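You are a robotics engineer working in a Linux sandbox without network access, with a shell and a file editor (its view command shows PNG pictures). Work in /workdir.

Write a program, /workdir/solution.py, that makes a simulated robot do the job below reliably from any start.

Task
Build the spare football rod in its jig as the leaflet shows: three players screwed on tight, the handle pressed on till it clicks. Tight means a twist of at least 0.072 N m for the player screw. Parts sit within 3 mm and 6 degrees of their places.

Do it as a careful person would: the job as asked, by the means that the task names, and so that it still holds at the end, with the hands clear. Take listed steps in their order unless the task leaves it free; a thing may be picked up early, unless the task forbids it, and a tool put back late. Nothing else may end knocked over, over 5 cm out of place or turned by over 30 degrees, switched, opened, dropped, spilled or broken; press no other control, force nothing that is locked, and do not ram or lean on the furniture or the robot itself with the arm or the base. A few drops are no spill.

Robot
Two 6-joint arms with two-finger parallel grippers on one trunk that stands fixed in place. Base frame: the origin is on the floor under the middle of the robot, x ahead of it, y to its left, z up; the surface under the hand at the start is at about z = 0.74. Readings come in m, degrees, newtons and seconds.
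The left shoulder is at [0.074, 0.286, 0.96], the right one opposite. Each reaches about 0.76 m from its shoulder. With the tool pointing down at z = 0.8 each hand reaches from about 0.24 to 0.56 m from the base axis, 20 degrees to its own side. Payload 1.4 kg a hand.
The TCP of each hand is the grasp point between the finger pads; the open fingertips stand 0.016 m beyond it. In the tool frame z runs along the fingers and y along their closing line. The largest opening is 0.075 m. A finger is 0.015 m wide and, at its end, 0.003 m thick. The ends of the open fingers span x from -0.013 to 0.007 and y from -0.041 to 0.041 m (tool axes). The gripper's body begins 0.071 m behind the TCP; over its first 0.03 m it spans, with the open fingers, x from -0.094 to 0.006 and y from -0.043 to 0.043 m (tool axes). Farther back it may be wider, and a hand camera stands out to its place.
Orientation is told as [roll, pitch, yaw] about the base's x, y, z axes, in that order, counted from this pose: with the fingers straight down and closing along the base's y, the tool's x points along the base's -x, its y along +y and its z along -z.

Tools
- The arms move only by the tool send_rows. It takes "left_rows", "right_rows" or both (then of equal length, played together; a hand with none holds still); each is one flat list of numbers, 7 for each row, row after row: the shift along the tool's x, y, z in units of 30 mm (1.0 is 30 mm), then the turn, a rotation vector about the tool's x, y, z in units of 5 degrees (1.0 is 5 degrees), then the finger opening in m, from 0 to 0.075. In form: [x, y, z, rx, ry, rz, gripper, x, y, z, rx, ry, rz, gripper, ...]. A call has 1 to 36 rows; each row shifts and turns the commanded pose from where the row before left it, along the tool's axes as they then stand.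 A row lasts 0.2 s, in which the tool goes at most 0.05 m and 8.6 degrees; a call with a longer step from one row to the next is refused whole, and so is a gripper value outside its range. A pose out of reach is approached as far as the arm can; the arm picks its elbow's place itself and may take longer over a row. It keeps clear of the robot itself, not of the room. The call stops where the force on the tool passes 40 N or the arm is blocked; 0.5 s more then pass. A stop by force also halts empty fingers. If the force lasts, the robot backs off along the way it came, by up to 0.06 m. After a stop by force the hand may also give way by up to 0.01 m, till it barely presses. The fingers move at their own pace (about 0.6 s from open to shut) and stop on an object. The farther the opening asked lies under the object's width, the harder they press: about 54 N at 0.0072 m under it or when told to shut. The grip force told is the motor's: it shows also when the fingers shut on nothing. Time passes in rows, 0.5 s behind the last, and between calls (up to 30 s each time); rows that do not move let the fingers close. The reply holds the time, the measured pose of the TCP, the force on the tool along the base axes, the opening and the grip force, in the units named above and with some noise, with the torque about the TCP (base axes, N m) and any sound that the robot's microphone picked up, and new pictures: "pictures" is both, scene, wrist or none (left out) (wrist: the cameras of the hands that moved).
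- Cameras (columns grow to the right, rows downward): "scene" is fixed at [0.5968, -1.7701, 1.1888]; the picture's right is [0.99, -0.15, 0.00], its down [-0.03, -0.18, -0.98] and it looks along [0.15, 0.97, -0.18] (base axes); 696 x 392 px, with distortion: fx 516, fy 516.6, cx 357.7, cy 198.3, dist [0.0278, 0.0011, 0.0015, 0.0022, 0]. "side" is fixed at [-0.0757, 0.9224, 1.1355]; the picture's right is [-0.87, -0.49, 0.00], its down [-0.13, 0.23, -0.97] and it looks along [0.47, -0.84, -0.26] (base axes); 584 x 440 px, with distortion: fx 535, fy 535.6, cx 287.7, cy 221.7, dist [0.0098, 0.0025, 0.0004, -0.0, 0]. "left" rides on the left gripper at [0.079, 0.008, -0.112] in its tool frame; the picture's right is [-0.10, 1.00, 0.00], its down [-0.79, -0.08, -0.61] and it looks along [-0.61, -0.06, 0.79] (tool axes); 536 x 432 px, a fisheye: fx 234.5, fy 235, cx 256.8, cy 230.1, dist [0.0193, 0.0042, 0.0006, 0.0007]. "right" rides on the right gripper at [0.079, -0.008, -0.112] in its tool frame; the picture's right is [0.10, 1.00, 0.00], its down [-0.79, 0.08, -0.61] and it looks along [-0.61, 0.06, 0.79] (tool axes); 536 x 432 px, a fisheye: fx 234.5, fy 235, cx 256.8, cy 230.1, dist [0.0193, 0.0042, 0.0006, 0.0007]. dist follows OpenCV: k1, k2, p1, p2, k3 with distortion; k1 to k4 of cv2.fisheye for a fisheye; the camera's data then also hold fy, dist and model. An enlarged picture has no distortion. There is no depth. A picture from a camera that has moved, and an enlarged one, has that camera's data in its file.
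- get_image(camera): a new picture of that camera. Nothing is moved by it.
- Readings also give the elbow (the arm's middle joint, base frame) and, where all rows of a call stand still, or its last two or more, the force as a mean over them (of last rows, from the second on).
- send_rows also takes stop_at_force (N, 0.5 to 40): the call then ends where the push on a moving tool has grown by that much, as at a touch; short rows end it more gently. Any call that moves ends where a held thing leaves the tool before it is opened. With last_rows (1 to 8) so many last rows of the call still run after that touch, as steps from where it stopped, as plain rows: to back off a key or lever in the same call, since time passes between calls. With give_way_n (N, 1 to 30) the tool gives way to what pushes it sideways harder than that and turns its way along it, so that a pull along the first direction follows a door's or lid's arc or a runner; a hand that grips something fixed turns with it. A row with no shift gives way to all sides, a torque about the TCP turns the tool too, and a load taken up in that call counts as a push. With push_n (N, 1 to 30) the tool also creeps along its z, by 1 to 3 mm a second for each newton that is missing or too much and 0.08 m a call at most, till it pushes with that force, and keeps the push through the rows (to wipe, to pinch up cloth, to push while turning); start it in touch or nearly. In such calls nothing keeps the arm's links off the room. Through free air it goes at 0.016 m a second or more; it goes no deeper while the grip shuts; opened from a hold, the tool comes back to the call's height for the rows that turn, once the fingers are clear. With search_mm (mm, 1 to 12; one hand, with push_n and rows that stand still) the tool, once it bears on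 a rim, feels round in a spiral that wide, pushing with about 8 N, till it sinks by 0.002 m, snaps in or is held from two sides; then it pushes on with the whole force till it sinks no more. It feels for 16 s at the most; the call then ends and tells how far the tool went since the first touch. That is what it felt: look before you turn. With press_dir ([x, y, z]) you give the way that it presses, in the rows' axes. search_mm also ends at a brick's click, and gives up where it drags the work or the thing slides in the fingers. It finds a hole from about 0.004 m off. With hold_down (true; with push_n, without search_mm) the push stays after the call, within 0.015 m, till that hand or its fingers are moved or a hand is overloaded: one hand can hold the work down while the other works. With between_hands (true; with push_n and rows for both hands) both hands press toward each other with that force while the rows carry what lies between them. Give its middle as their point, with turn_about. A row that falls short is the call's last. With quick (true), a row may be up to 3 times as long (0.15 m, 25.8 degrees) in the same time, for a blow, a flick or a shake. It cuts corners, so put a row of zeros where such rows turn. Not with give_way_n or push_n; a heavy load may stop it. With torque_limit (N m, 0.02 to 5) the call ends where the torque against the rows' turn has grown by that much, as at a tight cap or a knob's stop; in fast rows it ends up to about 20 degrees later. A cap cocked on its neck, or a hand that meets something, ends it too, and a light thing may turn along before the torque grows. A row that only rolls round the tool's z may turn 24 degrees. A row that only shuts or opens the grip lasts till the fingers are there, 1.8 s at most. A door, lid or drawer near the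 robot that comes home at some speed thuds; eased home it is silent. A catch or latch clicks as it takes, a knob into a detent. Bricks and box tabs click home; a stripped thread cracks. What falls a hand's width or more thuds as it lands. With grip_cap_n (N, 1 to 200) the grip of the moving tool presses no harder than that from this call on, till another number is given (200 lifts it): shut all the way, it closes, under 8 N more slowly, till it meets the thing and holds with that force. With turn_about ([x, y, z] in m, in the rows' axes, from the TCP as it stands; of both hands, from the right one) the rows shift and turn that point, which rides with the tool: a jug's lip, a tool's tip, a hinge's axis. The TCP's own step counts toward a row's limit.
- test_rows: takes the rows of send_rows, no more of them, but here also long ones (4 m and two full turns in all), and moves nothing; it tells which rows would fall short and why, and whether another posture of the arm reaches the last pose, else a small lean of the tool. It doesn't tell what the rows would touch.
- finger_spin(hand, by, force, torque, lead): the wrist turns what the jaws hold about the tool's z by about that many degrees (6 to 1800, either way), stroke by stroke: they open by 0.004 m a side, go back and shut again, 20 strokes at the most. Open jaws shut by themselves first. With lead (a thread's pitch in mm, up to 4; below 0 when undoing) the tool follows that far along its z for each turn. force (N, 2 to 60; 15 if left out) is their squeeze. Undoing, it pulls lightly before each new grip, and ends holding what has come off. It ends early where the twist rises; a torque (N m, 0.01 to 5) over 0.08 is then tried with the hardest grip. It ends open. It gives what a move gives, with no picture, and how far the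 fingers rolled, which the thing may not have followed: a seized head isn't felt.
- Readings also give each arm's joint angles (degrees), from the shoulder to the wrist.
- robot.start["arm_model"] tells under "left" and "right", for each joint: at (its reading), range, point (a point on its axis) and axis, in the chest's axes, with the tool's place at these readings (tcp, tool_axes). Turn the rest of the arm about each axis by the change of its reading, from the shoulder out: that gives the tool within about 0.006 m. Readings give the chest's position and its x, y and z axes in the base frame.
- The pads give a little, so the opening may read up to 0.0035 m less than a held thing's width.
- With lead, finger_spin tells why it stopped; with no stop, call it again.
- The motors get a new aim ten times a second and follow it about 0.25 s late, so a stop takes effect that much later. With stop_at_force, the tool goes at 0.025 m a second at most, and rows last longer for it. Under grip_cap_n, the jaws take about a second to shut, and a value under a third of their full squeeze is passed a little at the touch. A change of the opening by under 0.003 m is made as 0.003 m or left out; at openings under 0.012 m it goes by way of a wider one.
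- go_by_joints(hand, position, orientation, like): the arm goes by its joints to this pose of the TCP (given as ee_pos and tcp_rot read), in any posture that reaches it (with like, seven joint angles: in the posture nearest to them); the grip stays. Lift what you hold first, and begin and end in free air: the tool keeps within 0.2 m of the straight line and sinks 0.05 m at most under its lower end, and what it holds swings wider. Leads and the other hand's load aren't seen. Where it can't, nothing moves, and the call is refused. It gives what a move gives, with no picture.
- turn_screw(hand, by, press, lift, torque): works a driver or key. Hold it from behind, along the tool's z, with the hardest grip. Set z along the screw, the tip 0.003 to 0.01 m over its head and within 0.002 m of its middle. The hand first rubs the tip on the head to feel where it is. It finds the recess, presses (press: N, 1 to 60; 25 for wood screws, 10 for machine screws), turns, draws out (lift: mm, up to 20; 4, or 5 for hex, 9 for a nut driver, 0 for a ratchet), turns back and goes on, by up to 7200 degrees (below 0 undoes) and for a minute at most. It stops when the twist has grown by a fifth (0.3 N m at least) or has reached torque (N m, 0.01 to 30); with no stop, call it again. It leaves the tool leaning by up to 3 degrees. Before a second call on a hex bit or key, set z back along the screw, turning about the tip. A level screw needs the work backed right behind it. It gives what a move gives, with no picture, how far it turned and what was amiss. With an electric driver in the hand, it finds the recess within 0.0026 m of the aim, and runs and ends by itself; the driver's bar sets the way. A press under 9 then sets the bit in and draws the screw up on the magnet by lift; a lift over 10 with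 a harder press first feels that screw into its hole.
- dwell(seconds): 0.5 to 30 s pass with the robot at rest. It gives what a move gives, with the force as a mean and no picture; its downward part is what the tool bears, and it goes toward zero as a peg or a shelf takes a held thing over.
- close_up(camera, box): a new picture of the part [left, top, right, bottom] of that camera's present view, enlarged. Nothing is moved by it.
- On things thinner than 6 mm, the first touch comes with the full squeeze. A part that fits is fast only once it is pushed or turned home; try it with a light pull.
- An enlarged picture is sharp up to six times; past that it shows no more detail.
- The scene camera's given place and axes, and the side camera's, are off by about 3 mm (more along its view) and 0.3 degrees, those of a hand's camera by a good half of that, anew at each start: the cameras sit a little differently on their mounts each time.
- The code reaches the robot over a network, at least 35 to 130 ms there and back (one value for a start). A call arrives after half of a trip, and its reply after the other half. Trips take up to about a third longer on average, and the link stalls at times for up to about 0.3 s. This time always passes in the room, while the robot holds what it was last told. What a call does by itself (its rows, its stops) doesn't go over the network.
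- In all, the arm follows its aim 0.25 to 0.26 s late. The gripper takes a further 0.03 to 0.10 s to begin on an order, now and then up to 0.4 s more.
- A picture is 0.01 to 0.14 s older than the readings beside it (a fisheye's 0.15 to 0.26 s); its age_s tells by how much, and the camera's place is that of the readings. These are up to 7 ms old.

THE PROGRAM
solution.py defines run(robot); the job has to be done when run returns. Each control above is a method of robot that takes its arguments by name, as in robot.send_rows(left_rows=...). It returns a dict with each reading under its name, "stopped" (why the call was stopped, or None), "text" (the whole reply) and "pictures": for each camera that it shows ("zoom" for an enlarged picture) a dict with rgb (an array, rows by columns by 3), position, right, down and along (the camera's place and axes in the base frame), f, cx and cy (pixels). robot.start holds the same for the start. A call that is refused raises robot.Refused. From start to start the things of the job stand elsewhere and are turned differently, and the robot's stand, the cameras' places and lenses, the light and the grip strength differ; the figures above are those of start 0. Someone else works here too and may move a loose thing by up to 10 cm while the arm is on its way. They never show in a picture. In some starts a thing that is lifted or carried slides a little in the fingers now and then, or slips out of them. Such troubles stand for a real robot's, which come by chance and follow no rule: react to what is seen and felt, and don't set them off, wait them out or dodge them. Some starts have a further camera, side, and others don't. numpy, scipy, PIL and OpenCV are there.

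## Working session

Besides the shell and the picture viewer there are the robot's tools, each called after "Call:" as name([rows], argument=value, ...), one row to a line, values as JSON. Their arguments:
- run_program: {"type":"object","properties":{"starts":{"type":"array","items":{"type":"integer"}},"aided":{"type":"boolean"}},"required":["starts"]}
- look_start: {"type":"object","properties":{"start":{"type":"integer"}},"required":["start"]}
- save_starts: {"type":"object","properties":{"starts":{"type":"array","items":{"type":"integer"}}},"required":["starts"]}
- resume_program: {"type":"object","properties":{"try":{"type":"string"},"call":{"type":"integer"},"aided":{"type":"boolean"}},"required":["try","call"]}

Start 0 reads:
clock: 0.0
left_ee_pos: [0.2708, 0.0435, 0.9797]
left_tcp_rot: [0.0, -0.6, -0.2]
left_force: [-0.1, 0.1, 0.2]
left_torque: [-0.02, -0.04, 0.01]
left_grip_width: 0.075
left_grip_force: 0.0
left_joint angles: [45.4, 19.5, 0.0, 81.6, 78.5, 90.4, 45.2]
left_elbow: [0.136, 0.2229, 1.2089]
right_ee_pos: [0.2707, -0.287, 0.9787]
right_tcp_rot: [0.5, -0.4, 0.2]
right_force: [-0.1, -0.1, 0.6]
right_torque: [-0.02, 0.0, 0.01]
right_grip_width: 0.075
right_grip_force: 0.1
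right_joint angles: [2.7, -4.1, 0.0, 108.8, 74.9, 89.5, 2.5]
right_elbow: [0.0609, -0.3, 1.2229]
chest position: [0.0, 0.0, 0.96]
chest axes: [[1.0, 0.0, 0.0], [0.0, 1.0, 0.0], [0.0, 0.0, 1.0]]
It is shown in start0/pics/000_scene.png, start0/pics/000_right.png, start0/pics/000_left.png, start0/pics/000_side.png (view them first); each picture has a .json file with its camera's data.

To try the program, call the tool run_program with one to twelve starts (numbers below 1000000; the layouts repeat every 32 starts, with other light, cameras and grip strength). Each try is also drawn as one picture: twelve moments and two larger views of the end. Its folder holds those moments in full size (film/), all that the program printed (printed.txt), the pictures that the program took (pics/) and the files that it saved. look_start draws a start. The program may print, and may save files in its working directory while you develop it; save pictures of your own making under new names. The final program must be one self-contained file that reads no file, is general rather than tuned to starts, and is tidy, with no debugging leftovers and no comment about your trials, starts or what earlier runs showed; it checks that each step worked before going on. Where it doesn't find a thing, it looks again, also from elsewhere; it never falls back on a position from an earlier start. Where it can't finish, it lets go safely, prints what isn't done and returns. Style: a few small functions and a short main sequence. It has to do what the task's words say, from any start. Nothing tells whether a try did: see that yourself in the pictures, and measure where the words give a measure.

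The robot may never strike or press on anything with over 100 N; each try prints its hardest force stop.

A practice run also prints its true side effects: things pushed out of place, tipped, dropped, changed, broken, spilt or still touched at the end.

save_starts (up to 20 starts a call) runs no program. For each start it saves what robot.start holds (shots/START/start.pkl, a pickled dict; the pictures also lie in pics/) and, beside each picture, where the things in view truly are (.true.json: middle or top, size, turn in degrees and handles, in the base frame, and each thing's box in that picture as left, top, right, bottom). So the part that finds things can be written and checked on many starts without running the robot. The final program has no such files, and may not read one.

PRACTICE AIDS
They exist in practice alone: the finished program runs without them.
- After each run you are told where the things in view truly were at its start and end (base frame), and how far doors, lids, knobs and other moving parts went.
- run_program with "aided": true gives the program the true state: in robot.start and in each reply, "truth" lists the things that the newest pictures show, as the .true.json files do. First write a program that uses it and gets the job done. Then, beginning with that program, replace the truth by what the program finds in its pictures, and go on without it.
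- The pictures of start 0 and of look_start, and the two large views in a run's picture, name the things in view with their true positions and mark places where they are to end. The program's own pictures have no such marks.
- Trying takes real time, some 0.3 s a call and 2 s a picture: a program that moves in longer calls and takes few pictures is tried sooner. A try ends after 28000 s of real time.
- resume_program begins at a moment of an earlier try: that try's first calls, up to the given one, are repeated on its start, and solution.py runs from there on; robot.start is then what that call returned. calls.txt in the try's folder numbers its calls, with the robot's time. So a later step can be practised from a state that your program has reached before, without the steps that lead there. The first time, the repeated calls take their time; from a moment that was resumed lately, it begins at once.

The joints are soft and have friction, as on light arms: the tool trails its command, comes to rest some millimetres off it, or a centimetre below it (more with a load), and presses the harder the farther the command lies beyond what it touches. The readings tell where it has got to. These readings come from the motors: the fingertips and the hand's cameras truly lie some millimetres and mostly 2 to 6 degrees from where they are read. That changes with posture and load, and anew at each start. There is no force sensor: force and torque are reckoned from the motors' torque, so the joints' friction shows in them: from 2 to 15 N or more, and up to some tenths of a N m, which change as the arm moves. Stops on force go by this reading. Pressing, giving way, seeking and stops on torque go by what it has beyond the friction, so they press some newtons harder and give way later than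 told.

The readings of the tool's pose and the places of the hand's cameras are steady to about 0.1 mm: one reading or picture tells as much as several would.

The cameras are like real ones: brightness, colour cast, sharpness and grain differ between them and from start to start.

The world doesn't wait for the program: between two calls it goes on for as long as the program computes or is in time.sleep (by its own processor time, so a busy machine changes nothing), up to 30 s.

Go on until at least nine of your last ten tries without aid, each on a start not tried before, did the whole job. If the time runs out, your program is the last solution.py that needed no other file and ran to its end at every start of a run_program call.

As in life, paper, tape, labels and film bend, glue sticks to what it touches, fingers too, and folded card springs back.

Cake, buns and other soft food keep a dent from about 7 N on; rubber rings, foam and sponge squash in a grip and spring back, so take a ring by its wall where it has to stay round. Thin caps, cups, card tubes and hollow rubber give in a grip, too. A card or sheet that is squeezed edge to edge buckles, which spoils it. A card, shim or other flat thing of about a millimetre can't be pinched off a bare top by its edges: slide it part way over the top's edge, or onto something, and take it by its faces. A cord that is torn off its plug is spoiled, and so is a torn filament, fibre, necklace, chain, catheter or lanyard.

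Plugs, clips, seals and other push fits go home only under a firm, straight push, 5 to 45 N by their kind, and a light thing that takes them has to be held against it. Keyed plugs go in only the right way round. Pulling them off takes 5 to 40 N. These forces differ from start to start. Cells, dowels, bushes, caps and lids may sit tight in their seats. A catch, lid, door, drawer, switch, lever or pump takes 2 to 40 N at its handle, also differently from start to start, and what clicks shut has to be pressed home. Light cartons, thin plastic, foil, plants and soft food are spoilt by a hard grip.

```bash
cd /workdir; ls -laR . | head -50; for f in start0/pics/*.json; do echo $f; cat $f; echo; done; nproc; free -g; python3 -c "import cv2, scipy, numpy; print(cv2.__version__, scipy.__version__, numpy.__version__)"
```

```text
.:
total 16
drwxr-xr-x  4 agent agent 4096 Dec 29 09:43 .
drwxr-xr-x 22 root  root  4096 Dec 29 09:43 ..
drwxr-xr-x  2 agent agent 4096 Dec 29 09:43 pics
drwxr-xr-x  3 agent agent 4096 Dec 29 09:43 start0

./pics:
total 8
drwxr-xr-x 2 agent agent 4096 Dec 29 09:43 .
drwxr-xr-x 4 agent agent 4096 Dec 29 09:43 ..

./start0:
total 12
drwxr-xr-x 3 agent agent 4096 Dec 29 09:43 .
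drwxr-xr-x 4 agent agent 4096 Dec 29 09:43 ..
drwxr-xr-x 2 agent agent 4096 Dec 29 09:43 pics

./start0/pics:
total 1544
drwxr-xr-x 2 agent agent   4096 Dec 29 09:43 .
drwxr-xr-x 3 agent agent   4096 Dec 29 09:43 ..
-rw-r--r-- 1 agent agent    272 Jan  1  1970 000_left.json
-rw-r--r-- 1 agent agent 334718 Jan  1  1970 000_left.png
-rw-r--r-- 1 agent agent    271 Jan  1  1970 000_right.json
-rw-r--r-- 1 agent agent 361362 Jan  1  1970 000_right.png
-rw-r--r-- 1 agent agent    276 Jan  1  1970 000_scene.json
-rw-r--r-- 1 agent agent 446052 Jan  1  1970 000_scene.png
-rw-r--r-- 1 agent agent    273 Jan  1  1970 000_side.json
-rw-r--r-- 1 agent agent 406648 Jan  1  1970 000_side.png
start0/pics/000_left.json
{"position": [0.1925, 0.0506, 1.0926], "right": [0.1001, 0.995, 0.0002], "down": [0.7803, -0.0786, 0.6205], "along": [0.6173, -0.0619, -0.7842], "f": 234.5, "cx": 256.8, "cy": 230.1, "fy": 235.0, "dist": [0.0193, 0.0042, 0.0006, 0.0007], "model": "fisheye", "age_s": 0.22}
start0/pics/000_right.json
{"position": [0.1911, -0.2949, 1.09], "right": [-0.1011, 0.9949, 0.0072], "down": [0.7829, 0.0751, 0.6177], "along": [0.614, 0.0681, -0.7864], "f": 234.5, "cx": 256.8, "cy": 230.1, "fy": 235.0, "dist": [0.0193, 0.0042, 0.0006, 0.0007], "model": "fisheye", "age_s": 0.214}
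start0/pics/000_scene.json
{"position": [0.5968, -1.7701, 1.1888], "right": [0.9884, -0.1521, 0.0], "down": [-0.0281, -0.1828, -0.9828], "along": [0.1494, 0.9713, -0.1849], "f": 516.0, "cx": 357.7, "cy": 198.3, "fy": 516.6, "dist": [0.0278, 0.0011, 0.0015, 0.0022, 0], "model": "radial", "age_s": 0.133}
start0/pics/000_side.json
{"position": [-0.0757, 0.9224, 1.1355], "right": [-0.8745, -0.4851, 0.0], "down": [-0.1254, 0.226, -0.966], "along": [0.4686, -0.8448, -0.2584], "f": 535.0, "cx": 287.7, "cy": 221.7, "fy": 535.6, "dist": [0.0098, 0.0025, 0.0004, -0.0, 0], "model": "radial", "age_s": 0.108}
2
               total        used        free      shared  buff/cache   available
Mem:               3           0           3           0           0           3
Swap:              0           0           0
4.12.0 1.16.1 2.3.5
```

View /workdir/start0/pics/000_scene.png

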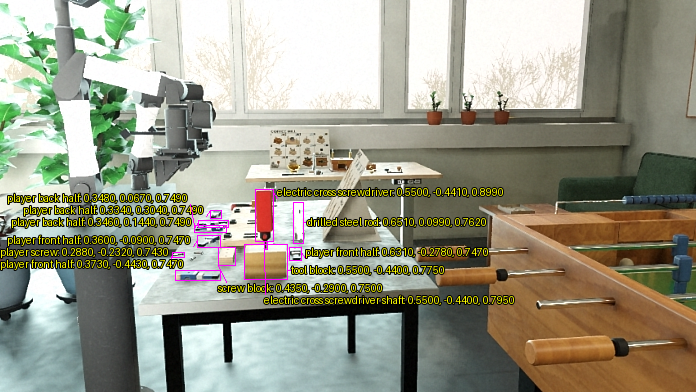

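View /workdir/start0/pics/000_right.png

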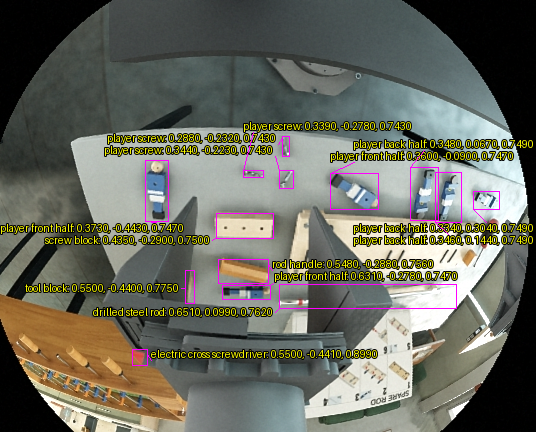

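View /workdir/start0/pics/000_left.png

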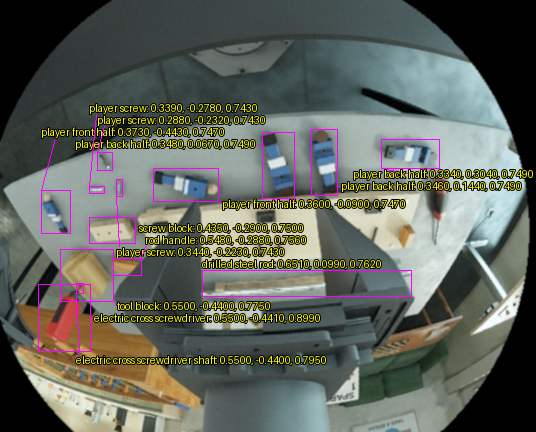

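View /workdir/start0/pics/000_side.png

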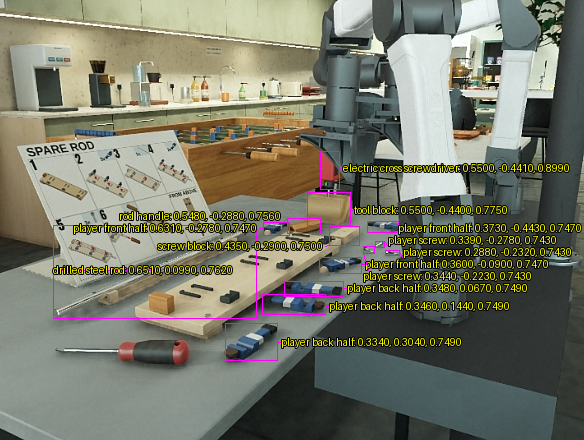

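```bash
cd /workdir; cat > solution.py <<'E'
import numpy as np
from PIL import Image
def run(robot):
    print(robot.start.keys())
    for k,v in robot.start.items():
        if k!='pictures': print(k, v)
    for k,v in robot.start['pictures'].items():
        print(k, {a:b for a,b in v.items() if a!='rgb'})
    print(dir(robot))
    for i,(cam,box) in enumerate([('side',[10,130,210,290]),('side',[15,135,115,215]),('side',[95,135,195,215]),('side',[40,205,140,285]),('side',[115,195,215,275]),('side',[120,240,320,360]),('side',[240,140,440,300]),('scene',[170,170,340,300])]):
        r=robot.close_up(camera=cam, box=box)
        print(r['text'])
        print({a:b for a,b in r['pictures']['zoom'].items() if a!='rgb'}, r['pictures']['zoom']['rgb'].shape)
E
```

```text
(no output)
```

Call:
run_program(starts=[0], aided=true)

```text
start 0: the program ran to its end; ended at 1 s after 8 calls; force stops 0; side effects: none; picture: runs/001_start0/film.png
truly, at the start (base frame, m): drilled steel rod middle [0.651, 0.099, 0.762], turned 90.0 degrees; player back half middle [0.334, 0.304, 0.749], turned -5.0 degrees; player front half middle [0.36, -0.09, 0.747], turned -23.0 degrees; player back half middle [0.346, 0.144, 0.749], turned 101.0 degrees; player front half middle [0.631, -0.278, 0.747], turned 2.0 degrees; player back half middle [0.348, 0.067, 0.749], turned -78.0 degrees; player front half middle [0.373, -0.443, 0.747], turned 83.0 degrees; player screw middle [0.344, -0.223, 0.743], turned -136.0 degrees; player screw middle [0.288, -0.232, 0.743], turned -94.0 degrees; player screw middle [0.339, -0.278, 0.743], turned 148.0 degrees; rod handle middle [0.548, -0.288, 0.756], turned -107.0 degrees; screw block middle [0.435, -0.29, 0.75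], turned -90.0 degrees; electric cross screwdriver middle [0.55, -0.441, 0.899], turned 0.0 degrees; electric cross screwdriver shaft middle [0.55, -0.44, 0.795], turned to -0.0 degrees (shut 0.0, open 360.0); tool block middle [0.55, -0.44, 0.775], turned 0.0 degrees
truly, at the end (base frame, m): drilled steel rod middle [0.651, 0.099, 0.762], turned 90.0 degrees; player back half middle [0.334, 0.304, 0.749], turned -5.0 degrees; player front half middle [0.36, -0.09, 0.747], turned -23.0 degrees; player back half middle [0.346, 0.144, 0.749], turned 101.0 degrees; player front half middle [0.631, -0.278, 0.747], turned 2.0 degrees; player back half middle [0.348, 0.067, 0.749], turned -78.0 degrees; player front half middle [0.373, -0.443, 0.747], turned 83.0 degrees; player screw middle [0.344, -0.223, 0.743], turned -136.0 degrees; player screw middle [0.288, -0.232, 0.743], turned -94.0 degrees; player screw middle [0.339, -0.278, 0.743], turned 148.0 degrees; rod handle middle [0.548, -0.288, 0.756], turned -107.0 degrees; screw block middle [0.435, -0.29, 0.75], turned -90.0 degrees; electric cross screwdriver middle [0.55, -0.441, 0.899], turned 0.0 degrees; way bar (green end pushed in: it drives in; red: o middle [0.55, -0.446, 0.848], slid to 0.005 (shut -0.005, open 0.005); electric cross screwdriver shaft middle [0.55, -0.44, 0.795], turned to -0.0 degrees (shut 0.0, open 360.0); tool block middle [0.55, -0.44, 0.775], turned 0.0 degrees
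truly, parts that move: electric cross screwdriver shaft turns from 0 (shut) to 360 (open) degrees: -0 at the start, -0 to -0 on the way, -0 at the end; way bar (green end pushed in: it drives in; red: o slides from -5 (shut) to 5 (open) mm: 5 at the start, 5 to 5 on the way, 5 at the end
__', '__sizeof__', '__static_attributes__', '__str__', '__subclasshook__', '__weakref__', '_answer', '_n', 'start']
2.77 times; it has an f, cx and cy of its own
{'position': array([-0.0757,  0.9224,  1.1355]), 'right': array([-0.8745, -0.4851,  0.    ]), 'down': array([-0.1254,  0.226 , -0.966 ]), 'along': array([ 0.4686, -0.8448, -0.2584]), 'f': 1483.1, 'cx': 783.5, 'cy': 253.7, 'age_s': 0.111} (443, 584, 3)
5.55 times; it has an f, cx and cy of its own
{'position': array([-0.0757,  0.9224,  1.1355]), 'right': array([-0.8745, -0.4851,  0.    ]), 'down': array([-0.1254,  0.226 , -0.966 ]), 'along': array([ 0.4686, -0.8448, -0.2584]), 'f': 2967.8, 'cx': 1524.9, 'cy': 480.0, 'age_s': 0.122} (443, 584, 3)
5.55 times; it has an f, cx and cy of its own
{'position': array([-0.0757,  0.9224,  1.1355]), 'right': array([-0.8745, -0.4851,  0.    ]), 'down': array([-0.1254,  0.226 , -0.966 ]), 'along': array([ 0.4686, -0.8448, -0.2584]), 'f': 2967.8, 'cx': 1082.7, 'cy': 480.0, 'age_s': 0.135} (443, 584, 3)
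5.54 times; it has an f, cx and cy of its own
{'position': array([-0.0757,  0.9224,  1.1355]), 'right': array([-0.8745, -0.4851,  0.    ]), 'down': array([-0.1254,  0.226 , -0.966 ]), 'along': array([ 0.4686, -0.8448, -0.2584]), 'f': 2964.8, 'cx': 1385.5, 'cy': 92.6, 'age_s': 0.126} (443, 584, 3)
5.55 times; it has an f, cx and cy of its own
{'position': array([-0.0757,  0.9224,  1.1355]), 'right': array([-0.8745, -0.4851,  0.    ]), 'down': array([-0.1254,  0.226 , -0.966 ]), 'along': array([ 0.4686, -0.8448, -0.2584]), 'f': 2967.8, 'cx': 972.0, 'cy': 147.7, 'age_s': 0.116} (443, 584, 3)
2.92 times; it has an f, cx and cy of its own
{'position': array([-0.0757,  0.9224,  1.1355]), 'right': array([-0.8745, -0.4851,  0.    ]), 'down': array([-0.1254,  0.226 , -0.966 ]), 'along': array([ 0.4686, -0.8448, -0.2584]), 'f': 1563.7, 'cx': 489.5, 'cy': -7.1, 'age_s': 0.129} (443, 584, 3)
2.77 times; it has an f, cx and cy of its own
{'position': array([-0.0757,  0.9224,  1.1355]), 'right': array([-0.8745, -0.4851,  0.    ]), 'down': array([-0.1254,  0.226 , -0.966 ]), 'along': array([ 0.4686, -0.8448, -0.2584]), 'f': 1482.4, 'cx': 147.1, 'cy': 226.0, 'age_s': 0.114} (443, 584, 3)
3.00 times; it has an f, cx and cy of its own
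{'position': array([ 0.5968, -1.7701,  1.1888]), 'right': array([ 0.9884, -0.1521,  0.    ]), 'down': array([-0.0281, -0.1828, -0.9828]), 'along': array([ 0.1494,  0.9713, -0.1849]), 'f': 1550.1, 'cx': 656.1, 'cy': 84.9, 'age_s': 0.139} (390, 696, 3)
```

Call:
save_starts(starts=[0,1,2,3,4,5,6,7,8,9,10,11])

```text
shots/0: start.pkl, pics/000_scene.true.json, pics/000_right.true.json, pics/000_left.true.json, pics/000_side.true.json
shots/1: start.pkl, pics/000_scene.true.json, pics/000_right.true.json, pics/000_left.true.json, pics/000_side.true.json
shots/2: start.pkl, pics/000_scene.true.json, pics/000_right.true.json, pics/000_left.true.json, pics/000_side.true.json
shots/3: start.pkl, pics/000_scene.true.json, pics/000_right.true.json, pics/000_left.true.json, pics/000_side.true.json
shots/4: start.pkl, pics/000_scene.true.json, pics/000_right.true.json, pics/000_left.true.json, pics/000_side.true.json
shots/5: start.pkl, pics/000_scene.true.json, pics/000_right.true.json, pics/000_left.true.json, pics/000_side.true.json
shots/6: start.pkl, pics/000_scene.true.json, pics/000_right.true.json, pics/000_left.true.json, pics/000_side.true.json
shots/7: start.pkl, pics/000_scene.true.json, pics/000_right.true.json, pics/000_left.true.json, pics/000_side.true.json
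shots/8: start.pkl, pics/000_scene.true.json, pics/000_right.true.json, pics/000_left.true.json, pics/000_side.true.json
shots/9: start.pkl, pics/000_scene.true.json, pics/000_right.true.json, pics/000_left.true.json, pics/000_side.true.json
shots/10: start.pkl, pics/000_scene.true.json, pics/000_right.true.json, pics/000_left.true.json, pics/000_side.true.json
shots/11: start.pkl, pics/000_scene.true.json, pics/000_right.true.json, pics/000_left.true.json, pics/000_side.true.json
```

```bash
cd /workdir; ls -R runs/001_start0; head -c 5000 runs/001_start0/printed.txt; cat runs/001_start0/calls.txt
```

```text
runs/001_start0:
calls.txt
film
film.png
pics
printed.txt
solution.py

runs/001_start0/film:
00_0s.png
01_0s.png
02_0s.png
03_0s.png
04_0s.png
05_0s.png
06_1s.png
07_1s.png
08_1s.png
09_1s.png
10_1s.png
11_1s.png

runs/001_start0/pics:
000_left.json
000_left.png
000_right.json
000_right.png
000_scene.json
000_scene.png
000_side.json
000_side.png
001_zoom.json
001_zoom.png
002_zoom.json
002_zoom.png
003_zoom.json
003_zoom.png
004_zoom.json
004_zoom.png
005_zoom.json
005_zoom.png
006_zoom.json
006_zoom.png
007_zoom.json
007_zoom.png
008_zoom.json
008_zoom.png
dict_keys(['stopped', 'text', 'clock', 'left_ee_pos', 'left_tcp_rot', 'left_force', 'left_torque', 'left_grip_width', 'left_grip_force', 'left_joint angles', 'left_elbow', 'right_ee_pos', 'right_tcp_rot', 'right_force', 'right_torque', 'right_grip_width', 'right_grip_force', 'right_joint angles', 'right_elbow', 'chest position', 'chest axes', 'truth', 'pictures', 'arm_model'])
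stopped None
text clock: 0.0
left_ee_pos: [0.2708, 0.0435, 0.9797]
left_tcp_rot: [0.0, -0.6, -0.2]
left_force: [-0.1, 0.1, 0.2]
left_torque: [-0.02, -0.04, 0.01]
left_grip_width: 0.075
left_grip_force: 0.0
left_joint angles: [45.4, 19.5, 0.0, 81.6, 78.5, 90.4, 45.2]
left_elbow: [0.136, 0.2229, 1.2089]
right_ee_pos: [0.2707, -0.287, 0.9787]
right_tcp_rot: [0.5, -0.4, 0.2]
right_force: [-0.1, -0.1, 0.6]
right_torque: [-0.02, 0.0, 0.01]
right_grip_width: 0.075
right_grip_force: 0.1
right_joint angles: [2.7, -4.1, 0.0, 108.8, 74.9, 89.5, 2.5]
right_elbow: [0.0609, -0.3, 1.2229]
chest position: [0.0, 0.0, 0.96]
chest axes: [[1.0, 0.0, 0.0], [0.0, 1.0, 0.0], [0.0, 0.0, 1.0]]
clock 0.0
left_ee_pos [0.2708, 0.0435, 0.9797]
left_tcp_rot [0.0, -0.6, -0.2]
left_force [-0.1, 0.1, 0.2]
left_torque [-0.02, -0.04, 0.01]
left_grip_width 0.075
left_grip_force 0.0
left_joint angles [45.4, 19.5, 0.0, 81.6, 78.5, 90.4, 45.2]
left_elbow [0.136, 0.2229, 1.2089]
right_ee_pos [0.2707, -0.287, 0.9787]
right_tcp_rot [0.5, -0.4, 0.2]
right_force [-0.1, -0.1, 0.6]
right_torque [-0.02, 0.0, 0.01]
right_grip_width 0.075
right_grip_force 0.1
right_joint angles [2.7, -4.1, 0.0, 108.8, 74.9, 89.5, 2.5]
right_elbow [0.0609, -0.3, 1.2229]
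chest position [0.0, 0.0, 0.96]
chest axes [[1.0, 0.0, 0.0], [0.0, 1.0, 0.0], [0.0, 0.0, 1.0]]
truth [{'name': 'drilled steel rod', 'centre': [0.651, 0.099, 0.762], 'size': [0.016, 0.016, 0.6], 'yaw': 90.0, 'tilt': 90, 'foot_top_z': [0.754, 0.77]}, {'name': 'player back half', 'centre': [0.334, 0.304, 0.749], 'size': [0.03, 0.112, 0.018], 'yaw': -5.0, 'tilt': 0, 'foot_top_z': [0.74, 0.758]}, {'name': 'player front half', 'centre': [0.36, -0.09, 0.747], 'size': [0.03, 0.112, 0.014], 'yaw': -23.0, 'tilt': 0, 'foot_top_z': [0.74, 0.754]}, {'name': 'player back half', 'centre': [0.346, 0.144, 0.749], 'size': [0.03, 0.112, 0.018], 'yaw': 101.0, 'tilt': 0, 'foot_top_z': [0.74, 0.758]}, {'name': 'player front half', 'centre': [0.631, -0.278, 0.747], 'size': [0.03, 0.112, 0.014], 'yaw': 2.0, 'tilt': 0, 'foot_top_z': [0.74, 0.754]}, {'name': 'player back half', 'centre': [0.348, 0.067, 0.749], 'size': [0.03, 0.112, 0.018], 'yaw': -78.0, 'tilt': 0, 'foot_top_z': [0.74, 0.758]}, {'name': 'player front half', 'centre': [0.373, -0.443, 0.747], 'size': [0.03, 0.112, 0.014], 'yaw': 83.0, 'tilt': 0, 'foot_top_z': [0.74, 0.754]}, {'name': 'player screw', 'centre': [0.344, -0.223, 0.743], 'size': [0.009, 0.009, 0.031], 'yaw': -136.0, 'tilt': 85, 'foot_top_z': [0.736, 0.75]}, {'name': 'player screw', 'centre': [0.288, -0.232, 0.743], 'size': [0.009, 0.009, 0.031], 'yaw': -94.0, 'tilt': 85, 'foot_top_z': [0.736, 0.75]}, {'name': 'player screw', 'centre': [0.339, -0.278, 0.743], 'size': [0.009, 0.009, 0.031], 'yaw': 148.0, 'tilt': 85, 'foot_top_z': [0.736, 0.75]}, {'name': 'rod handle', 'centre': [0.548, -0.288, 0.756], 'size': [0.031, 0.031, 0.1], 'yaw': -107.0, 'tilt': 90, 'foot_top_z': [0.74, 0.771]}, {'name': 'screw block', 'centre': [0.435, -0.29, 0.75], 'size': [0.1, 0.04, 0.02], 'yaw':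 -90.0, 'tilt': 0, 'foot_top_z': [0.74, 0.76]}, {'name': 'electric cross screwdriver', 'centre': [0.55, -0.441, 0.899], 'size': [0.042, 0.042, 0.134], 'yaw': 0.0, 'tilt': 0, 'foot_top_z': [0.832, 0.966]}, {'name': 'electric cross screwdriver shaft', 'centre': [0.55, -0.44, 0.795], 'moves': 'turns', 'axis': [0.0, -0.01, 1.0], 'pivot': [0.55, -0.44, 0.746], 'now': -0.0, 'shut_open': [0.0, 360.0]}, {'name': 'tool block', 'centre': [0.55, -0.44, 0.775], 'size': [0.105, 0.07, 0.07], 'yaw': 0.0, 'tilt': 0, 'foot_top_z': [0.74, 0.81]}]
arm_model {'left': {'at': [45.39, 19.45, 0.0, 81.62, 78.52, 90.43, 45.19], 'range': [[-148.0, 173.0], [-88.0, 118.0], [0.0, 0.0], [2.0, 175.0], [-88.0, 88.0], [2.0, 178.0], [-118.0, 118.0]], 'point': [[0.06, 0.3, -0.0409], [0.074, 0.2857, 0.0], [0.074, 0.2857, 0.0], [0.1358, 0.2232, 0.2489], [0.3127, 0.0438, 0.2608], [0.3409, 0.0153, 0.1871], [0.3135, 0.0434, 0.1515]], 'axis': [[0.0, 0.0, -1.0], [0.7119, 0.7023, 0.0], [0.0, 0.0, 0.0], [0.7119, 0.7023, 0.0], [0.7119, 0.7023, 0.0], [0.7023, -0.7119, 0.0072], [-0.0104, -0.0001, 0.9999]], 'slides': [False, False, False, False, False, False, False], 'tcp': [0.2708, 0.0436, 0.02], 'tool_axes': [[-0.9999, 0.0034, -0.0104], [0.0034, 1.0, 0.0002], [0.0104, 0.0001, -0.9999]]}, 'right': {'at': [2.65, -4.12, 0.0, 108.82, 74.89, 89.5, 2.48], 'range': [[-148.0, 173.0], [-88.0, 118.0], [0.0, 0.0], [2.0, 175.0], [-88.0, 88.0], [2.0, 178.0], [-118.0, 118.0]], 'point': [[0.06, -0.3, -0.0409], [0.08, -0.299, 0.0], [0.08, -0.299, 0.0], [0.061, -0.2999, 0.2633], [0.313, -0.2883, 0.2592], [0.3529, -0.2864, 0.1855],1 0.1 s close_up
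2 0.2 s close_up
3 0.3 s close_up
4 0.3 s close_up
5 0.4 s close_up
6 0.5 s close_up
7 0.8 s close_up
8 0.9 s close_up
```

View /workdir/runs/001_start0/film.png

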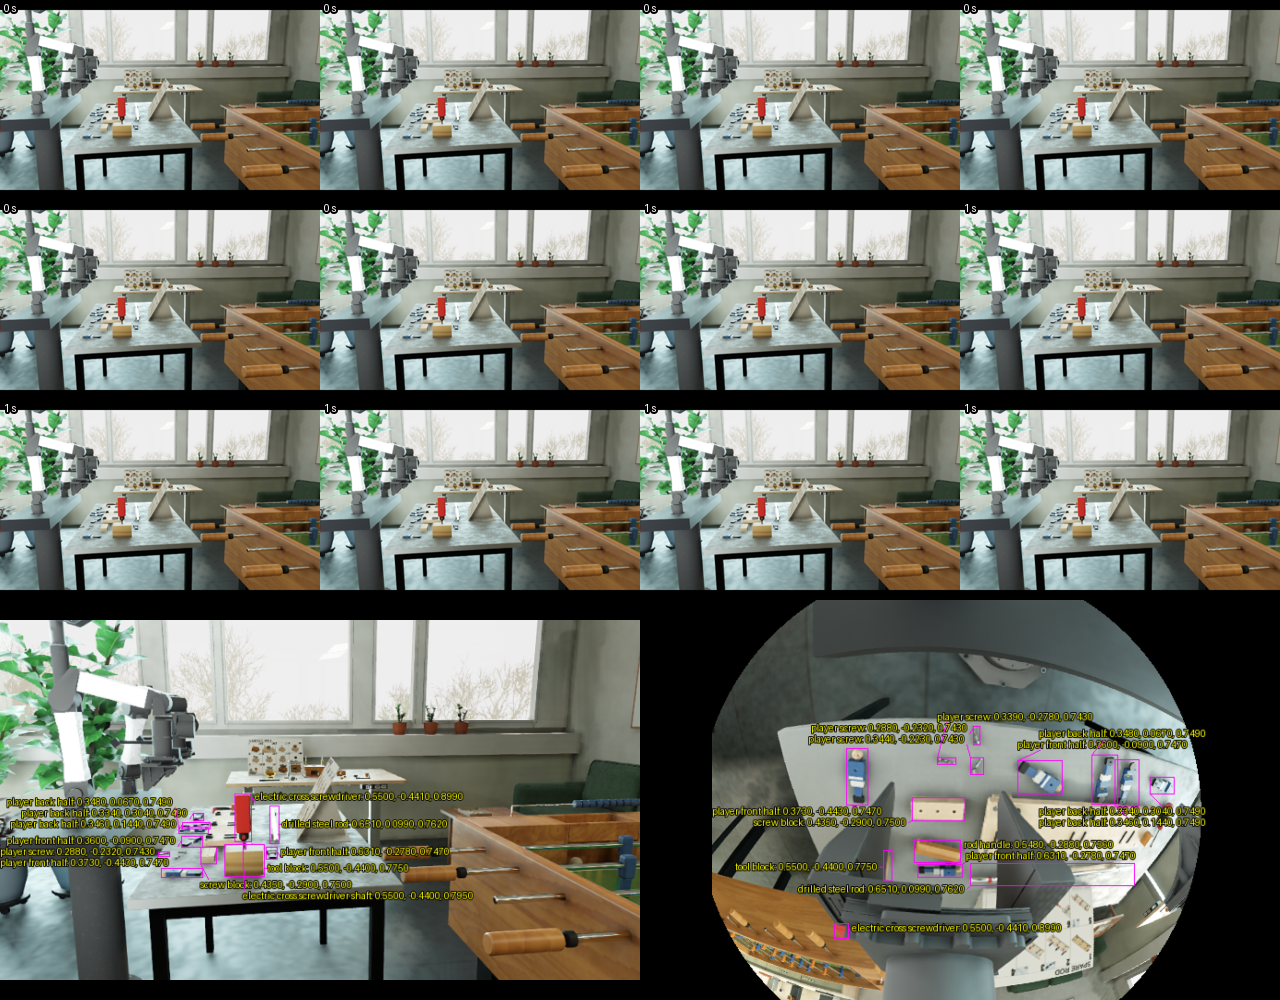

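```bash
cd /workdir; cat > mont.py <<'E'
import sys
from PIL import Image, ImageDraw
def mont(files, out, cols=2, scale=1.0):
    ims=[Image.open(f).convert('RGB') for f in files]
    if scale!=1: ims=[i.resize((int(i.width*scale),int(i.height*scale)),Image.LANCZOS) for i in ims]
    w=max(i.width for i in ims);h=max(i.height for i in ims)
    rows=(len(ims)+cols-1)//cols
    M=Image.new('RGB',(w*cols,h*rows))
    for k,i in enumerate(ims):
        ImageDraw.Draw(i).text((3,3),files[k].split('/')[-1],fill=(255,255,0))
        M.paste(i,((k%cols)*w,(k//cols)*h))
    M.save(out)
if __name__=='__main__':
    mont(sys.argv[4:],sys.argv[1],int(sys.argv[2]),float(sys.argv[3]))
E
python3 mont.py /tmp/a.png 2 1.3 runs/001_start0/pics/00[2345]_zoom.png; python3 mont.py /tmp/b.png 2 1.2 runs/001_start0/pics/00[1678]_zoom.png
```

```text
(no output)
```

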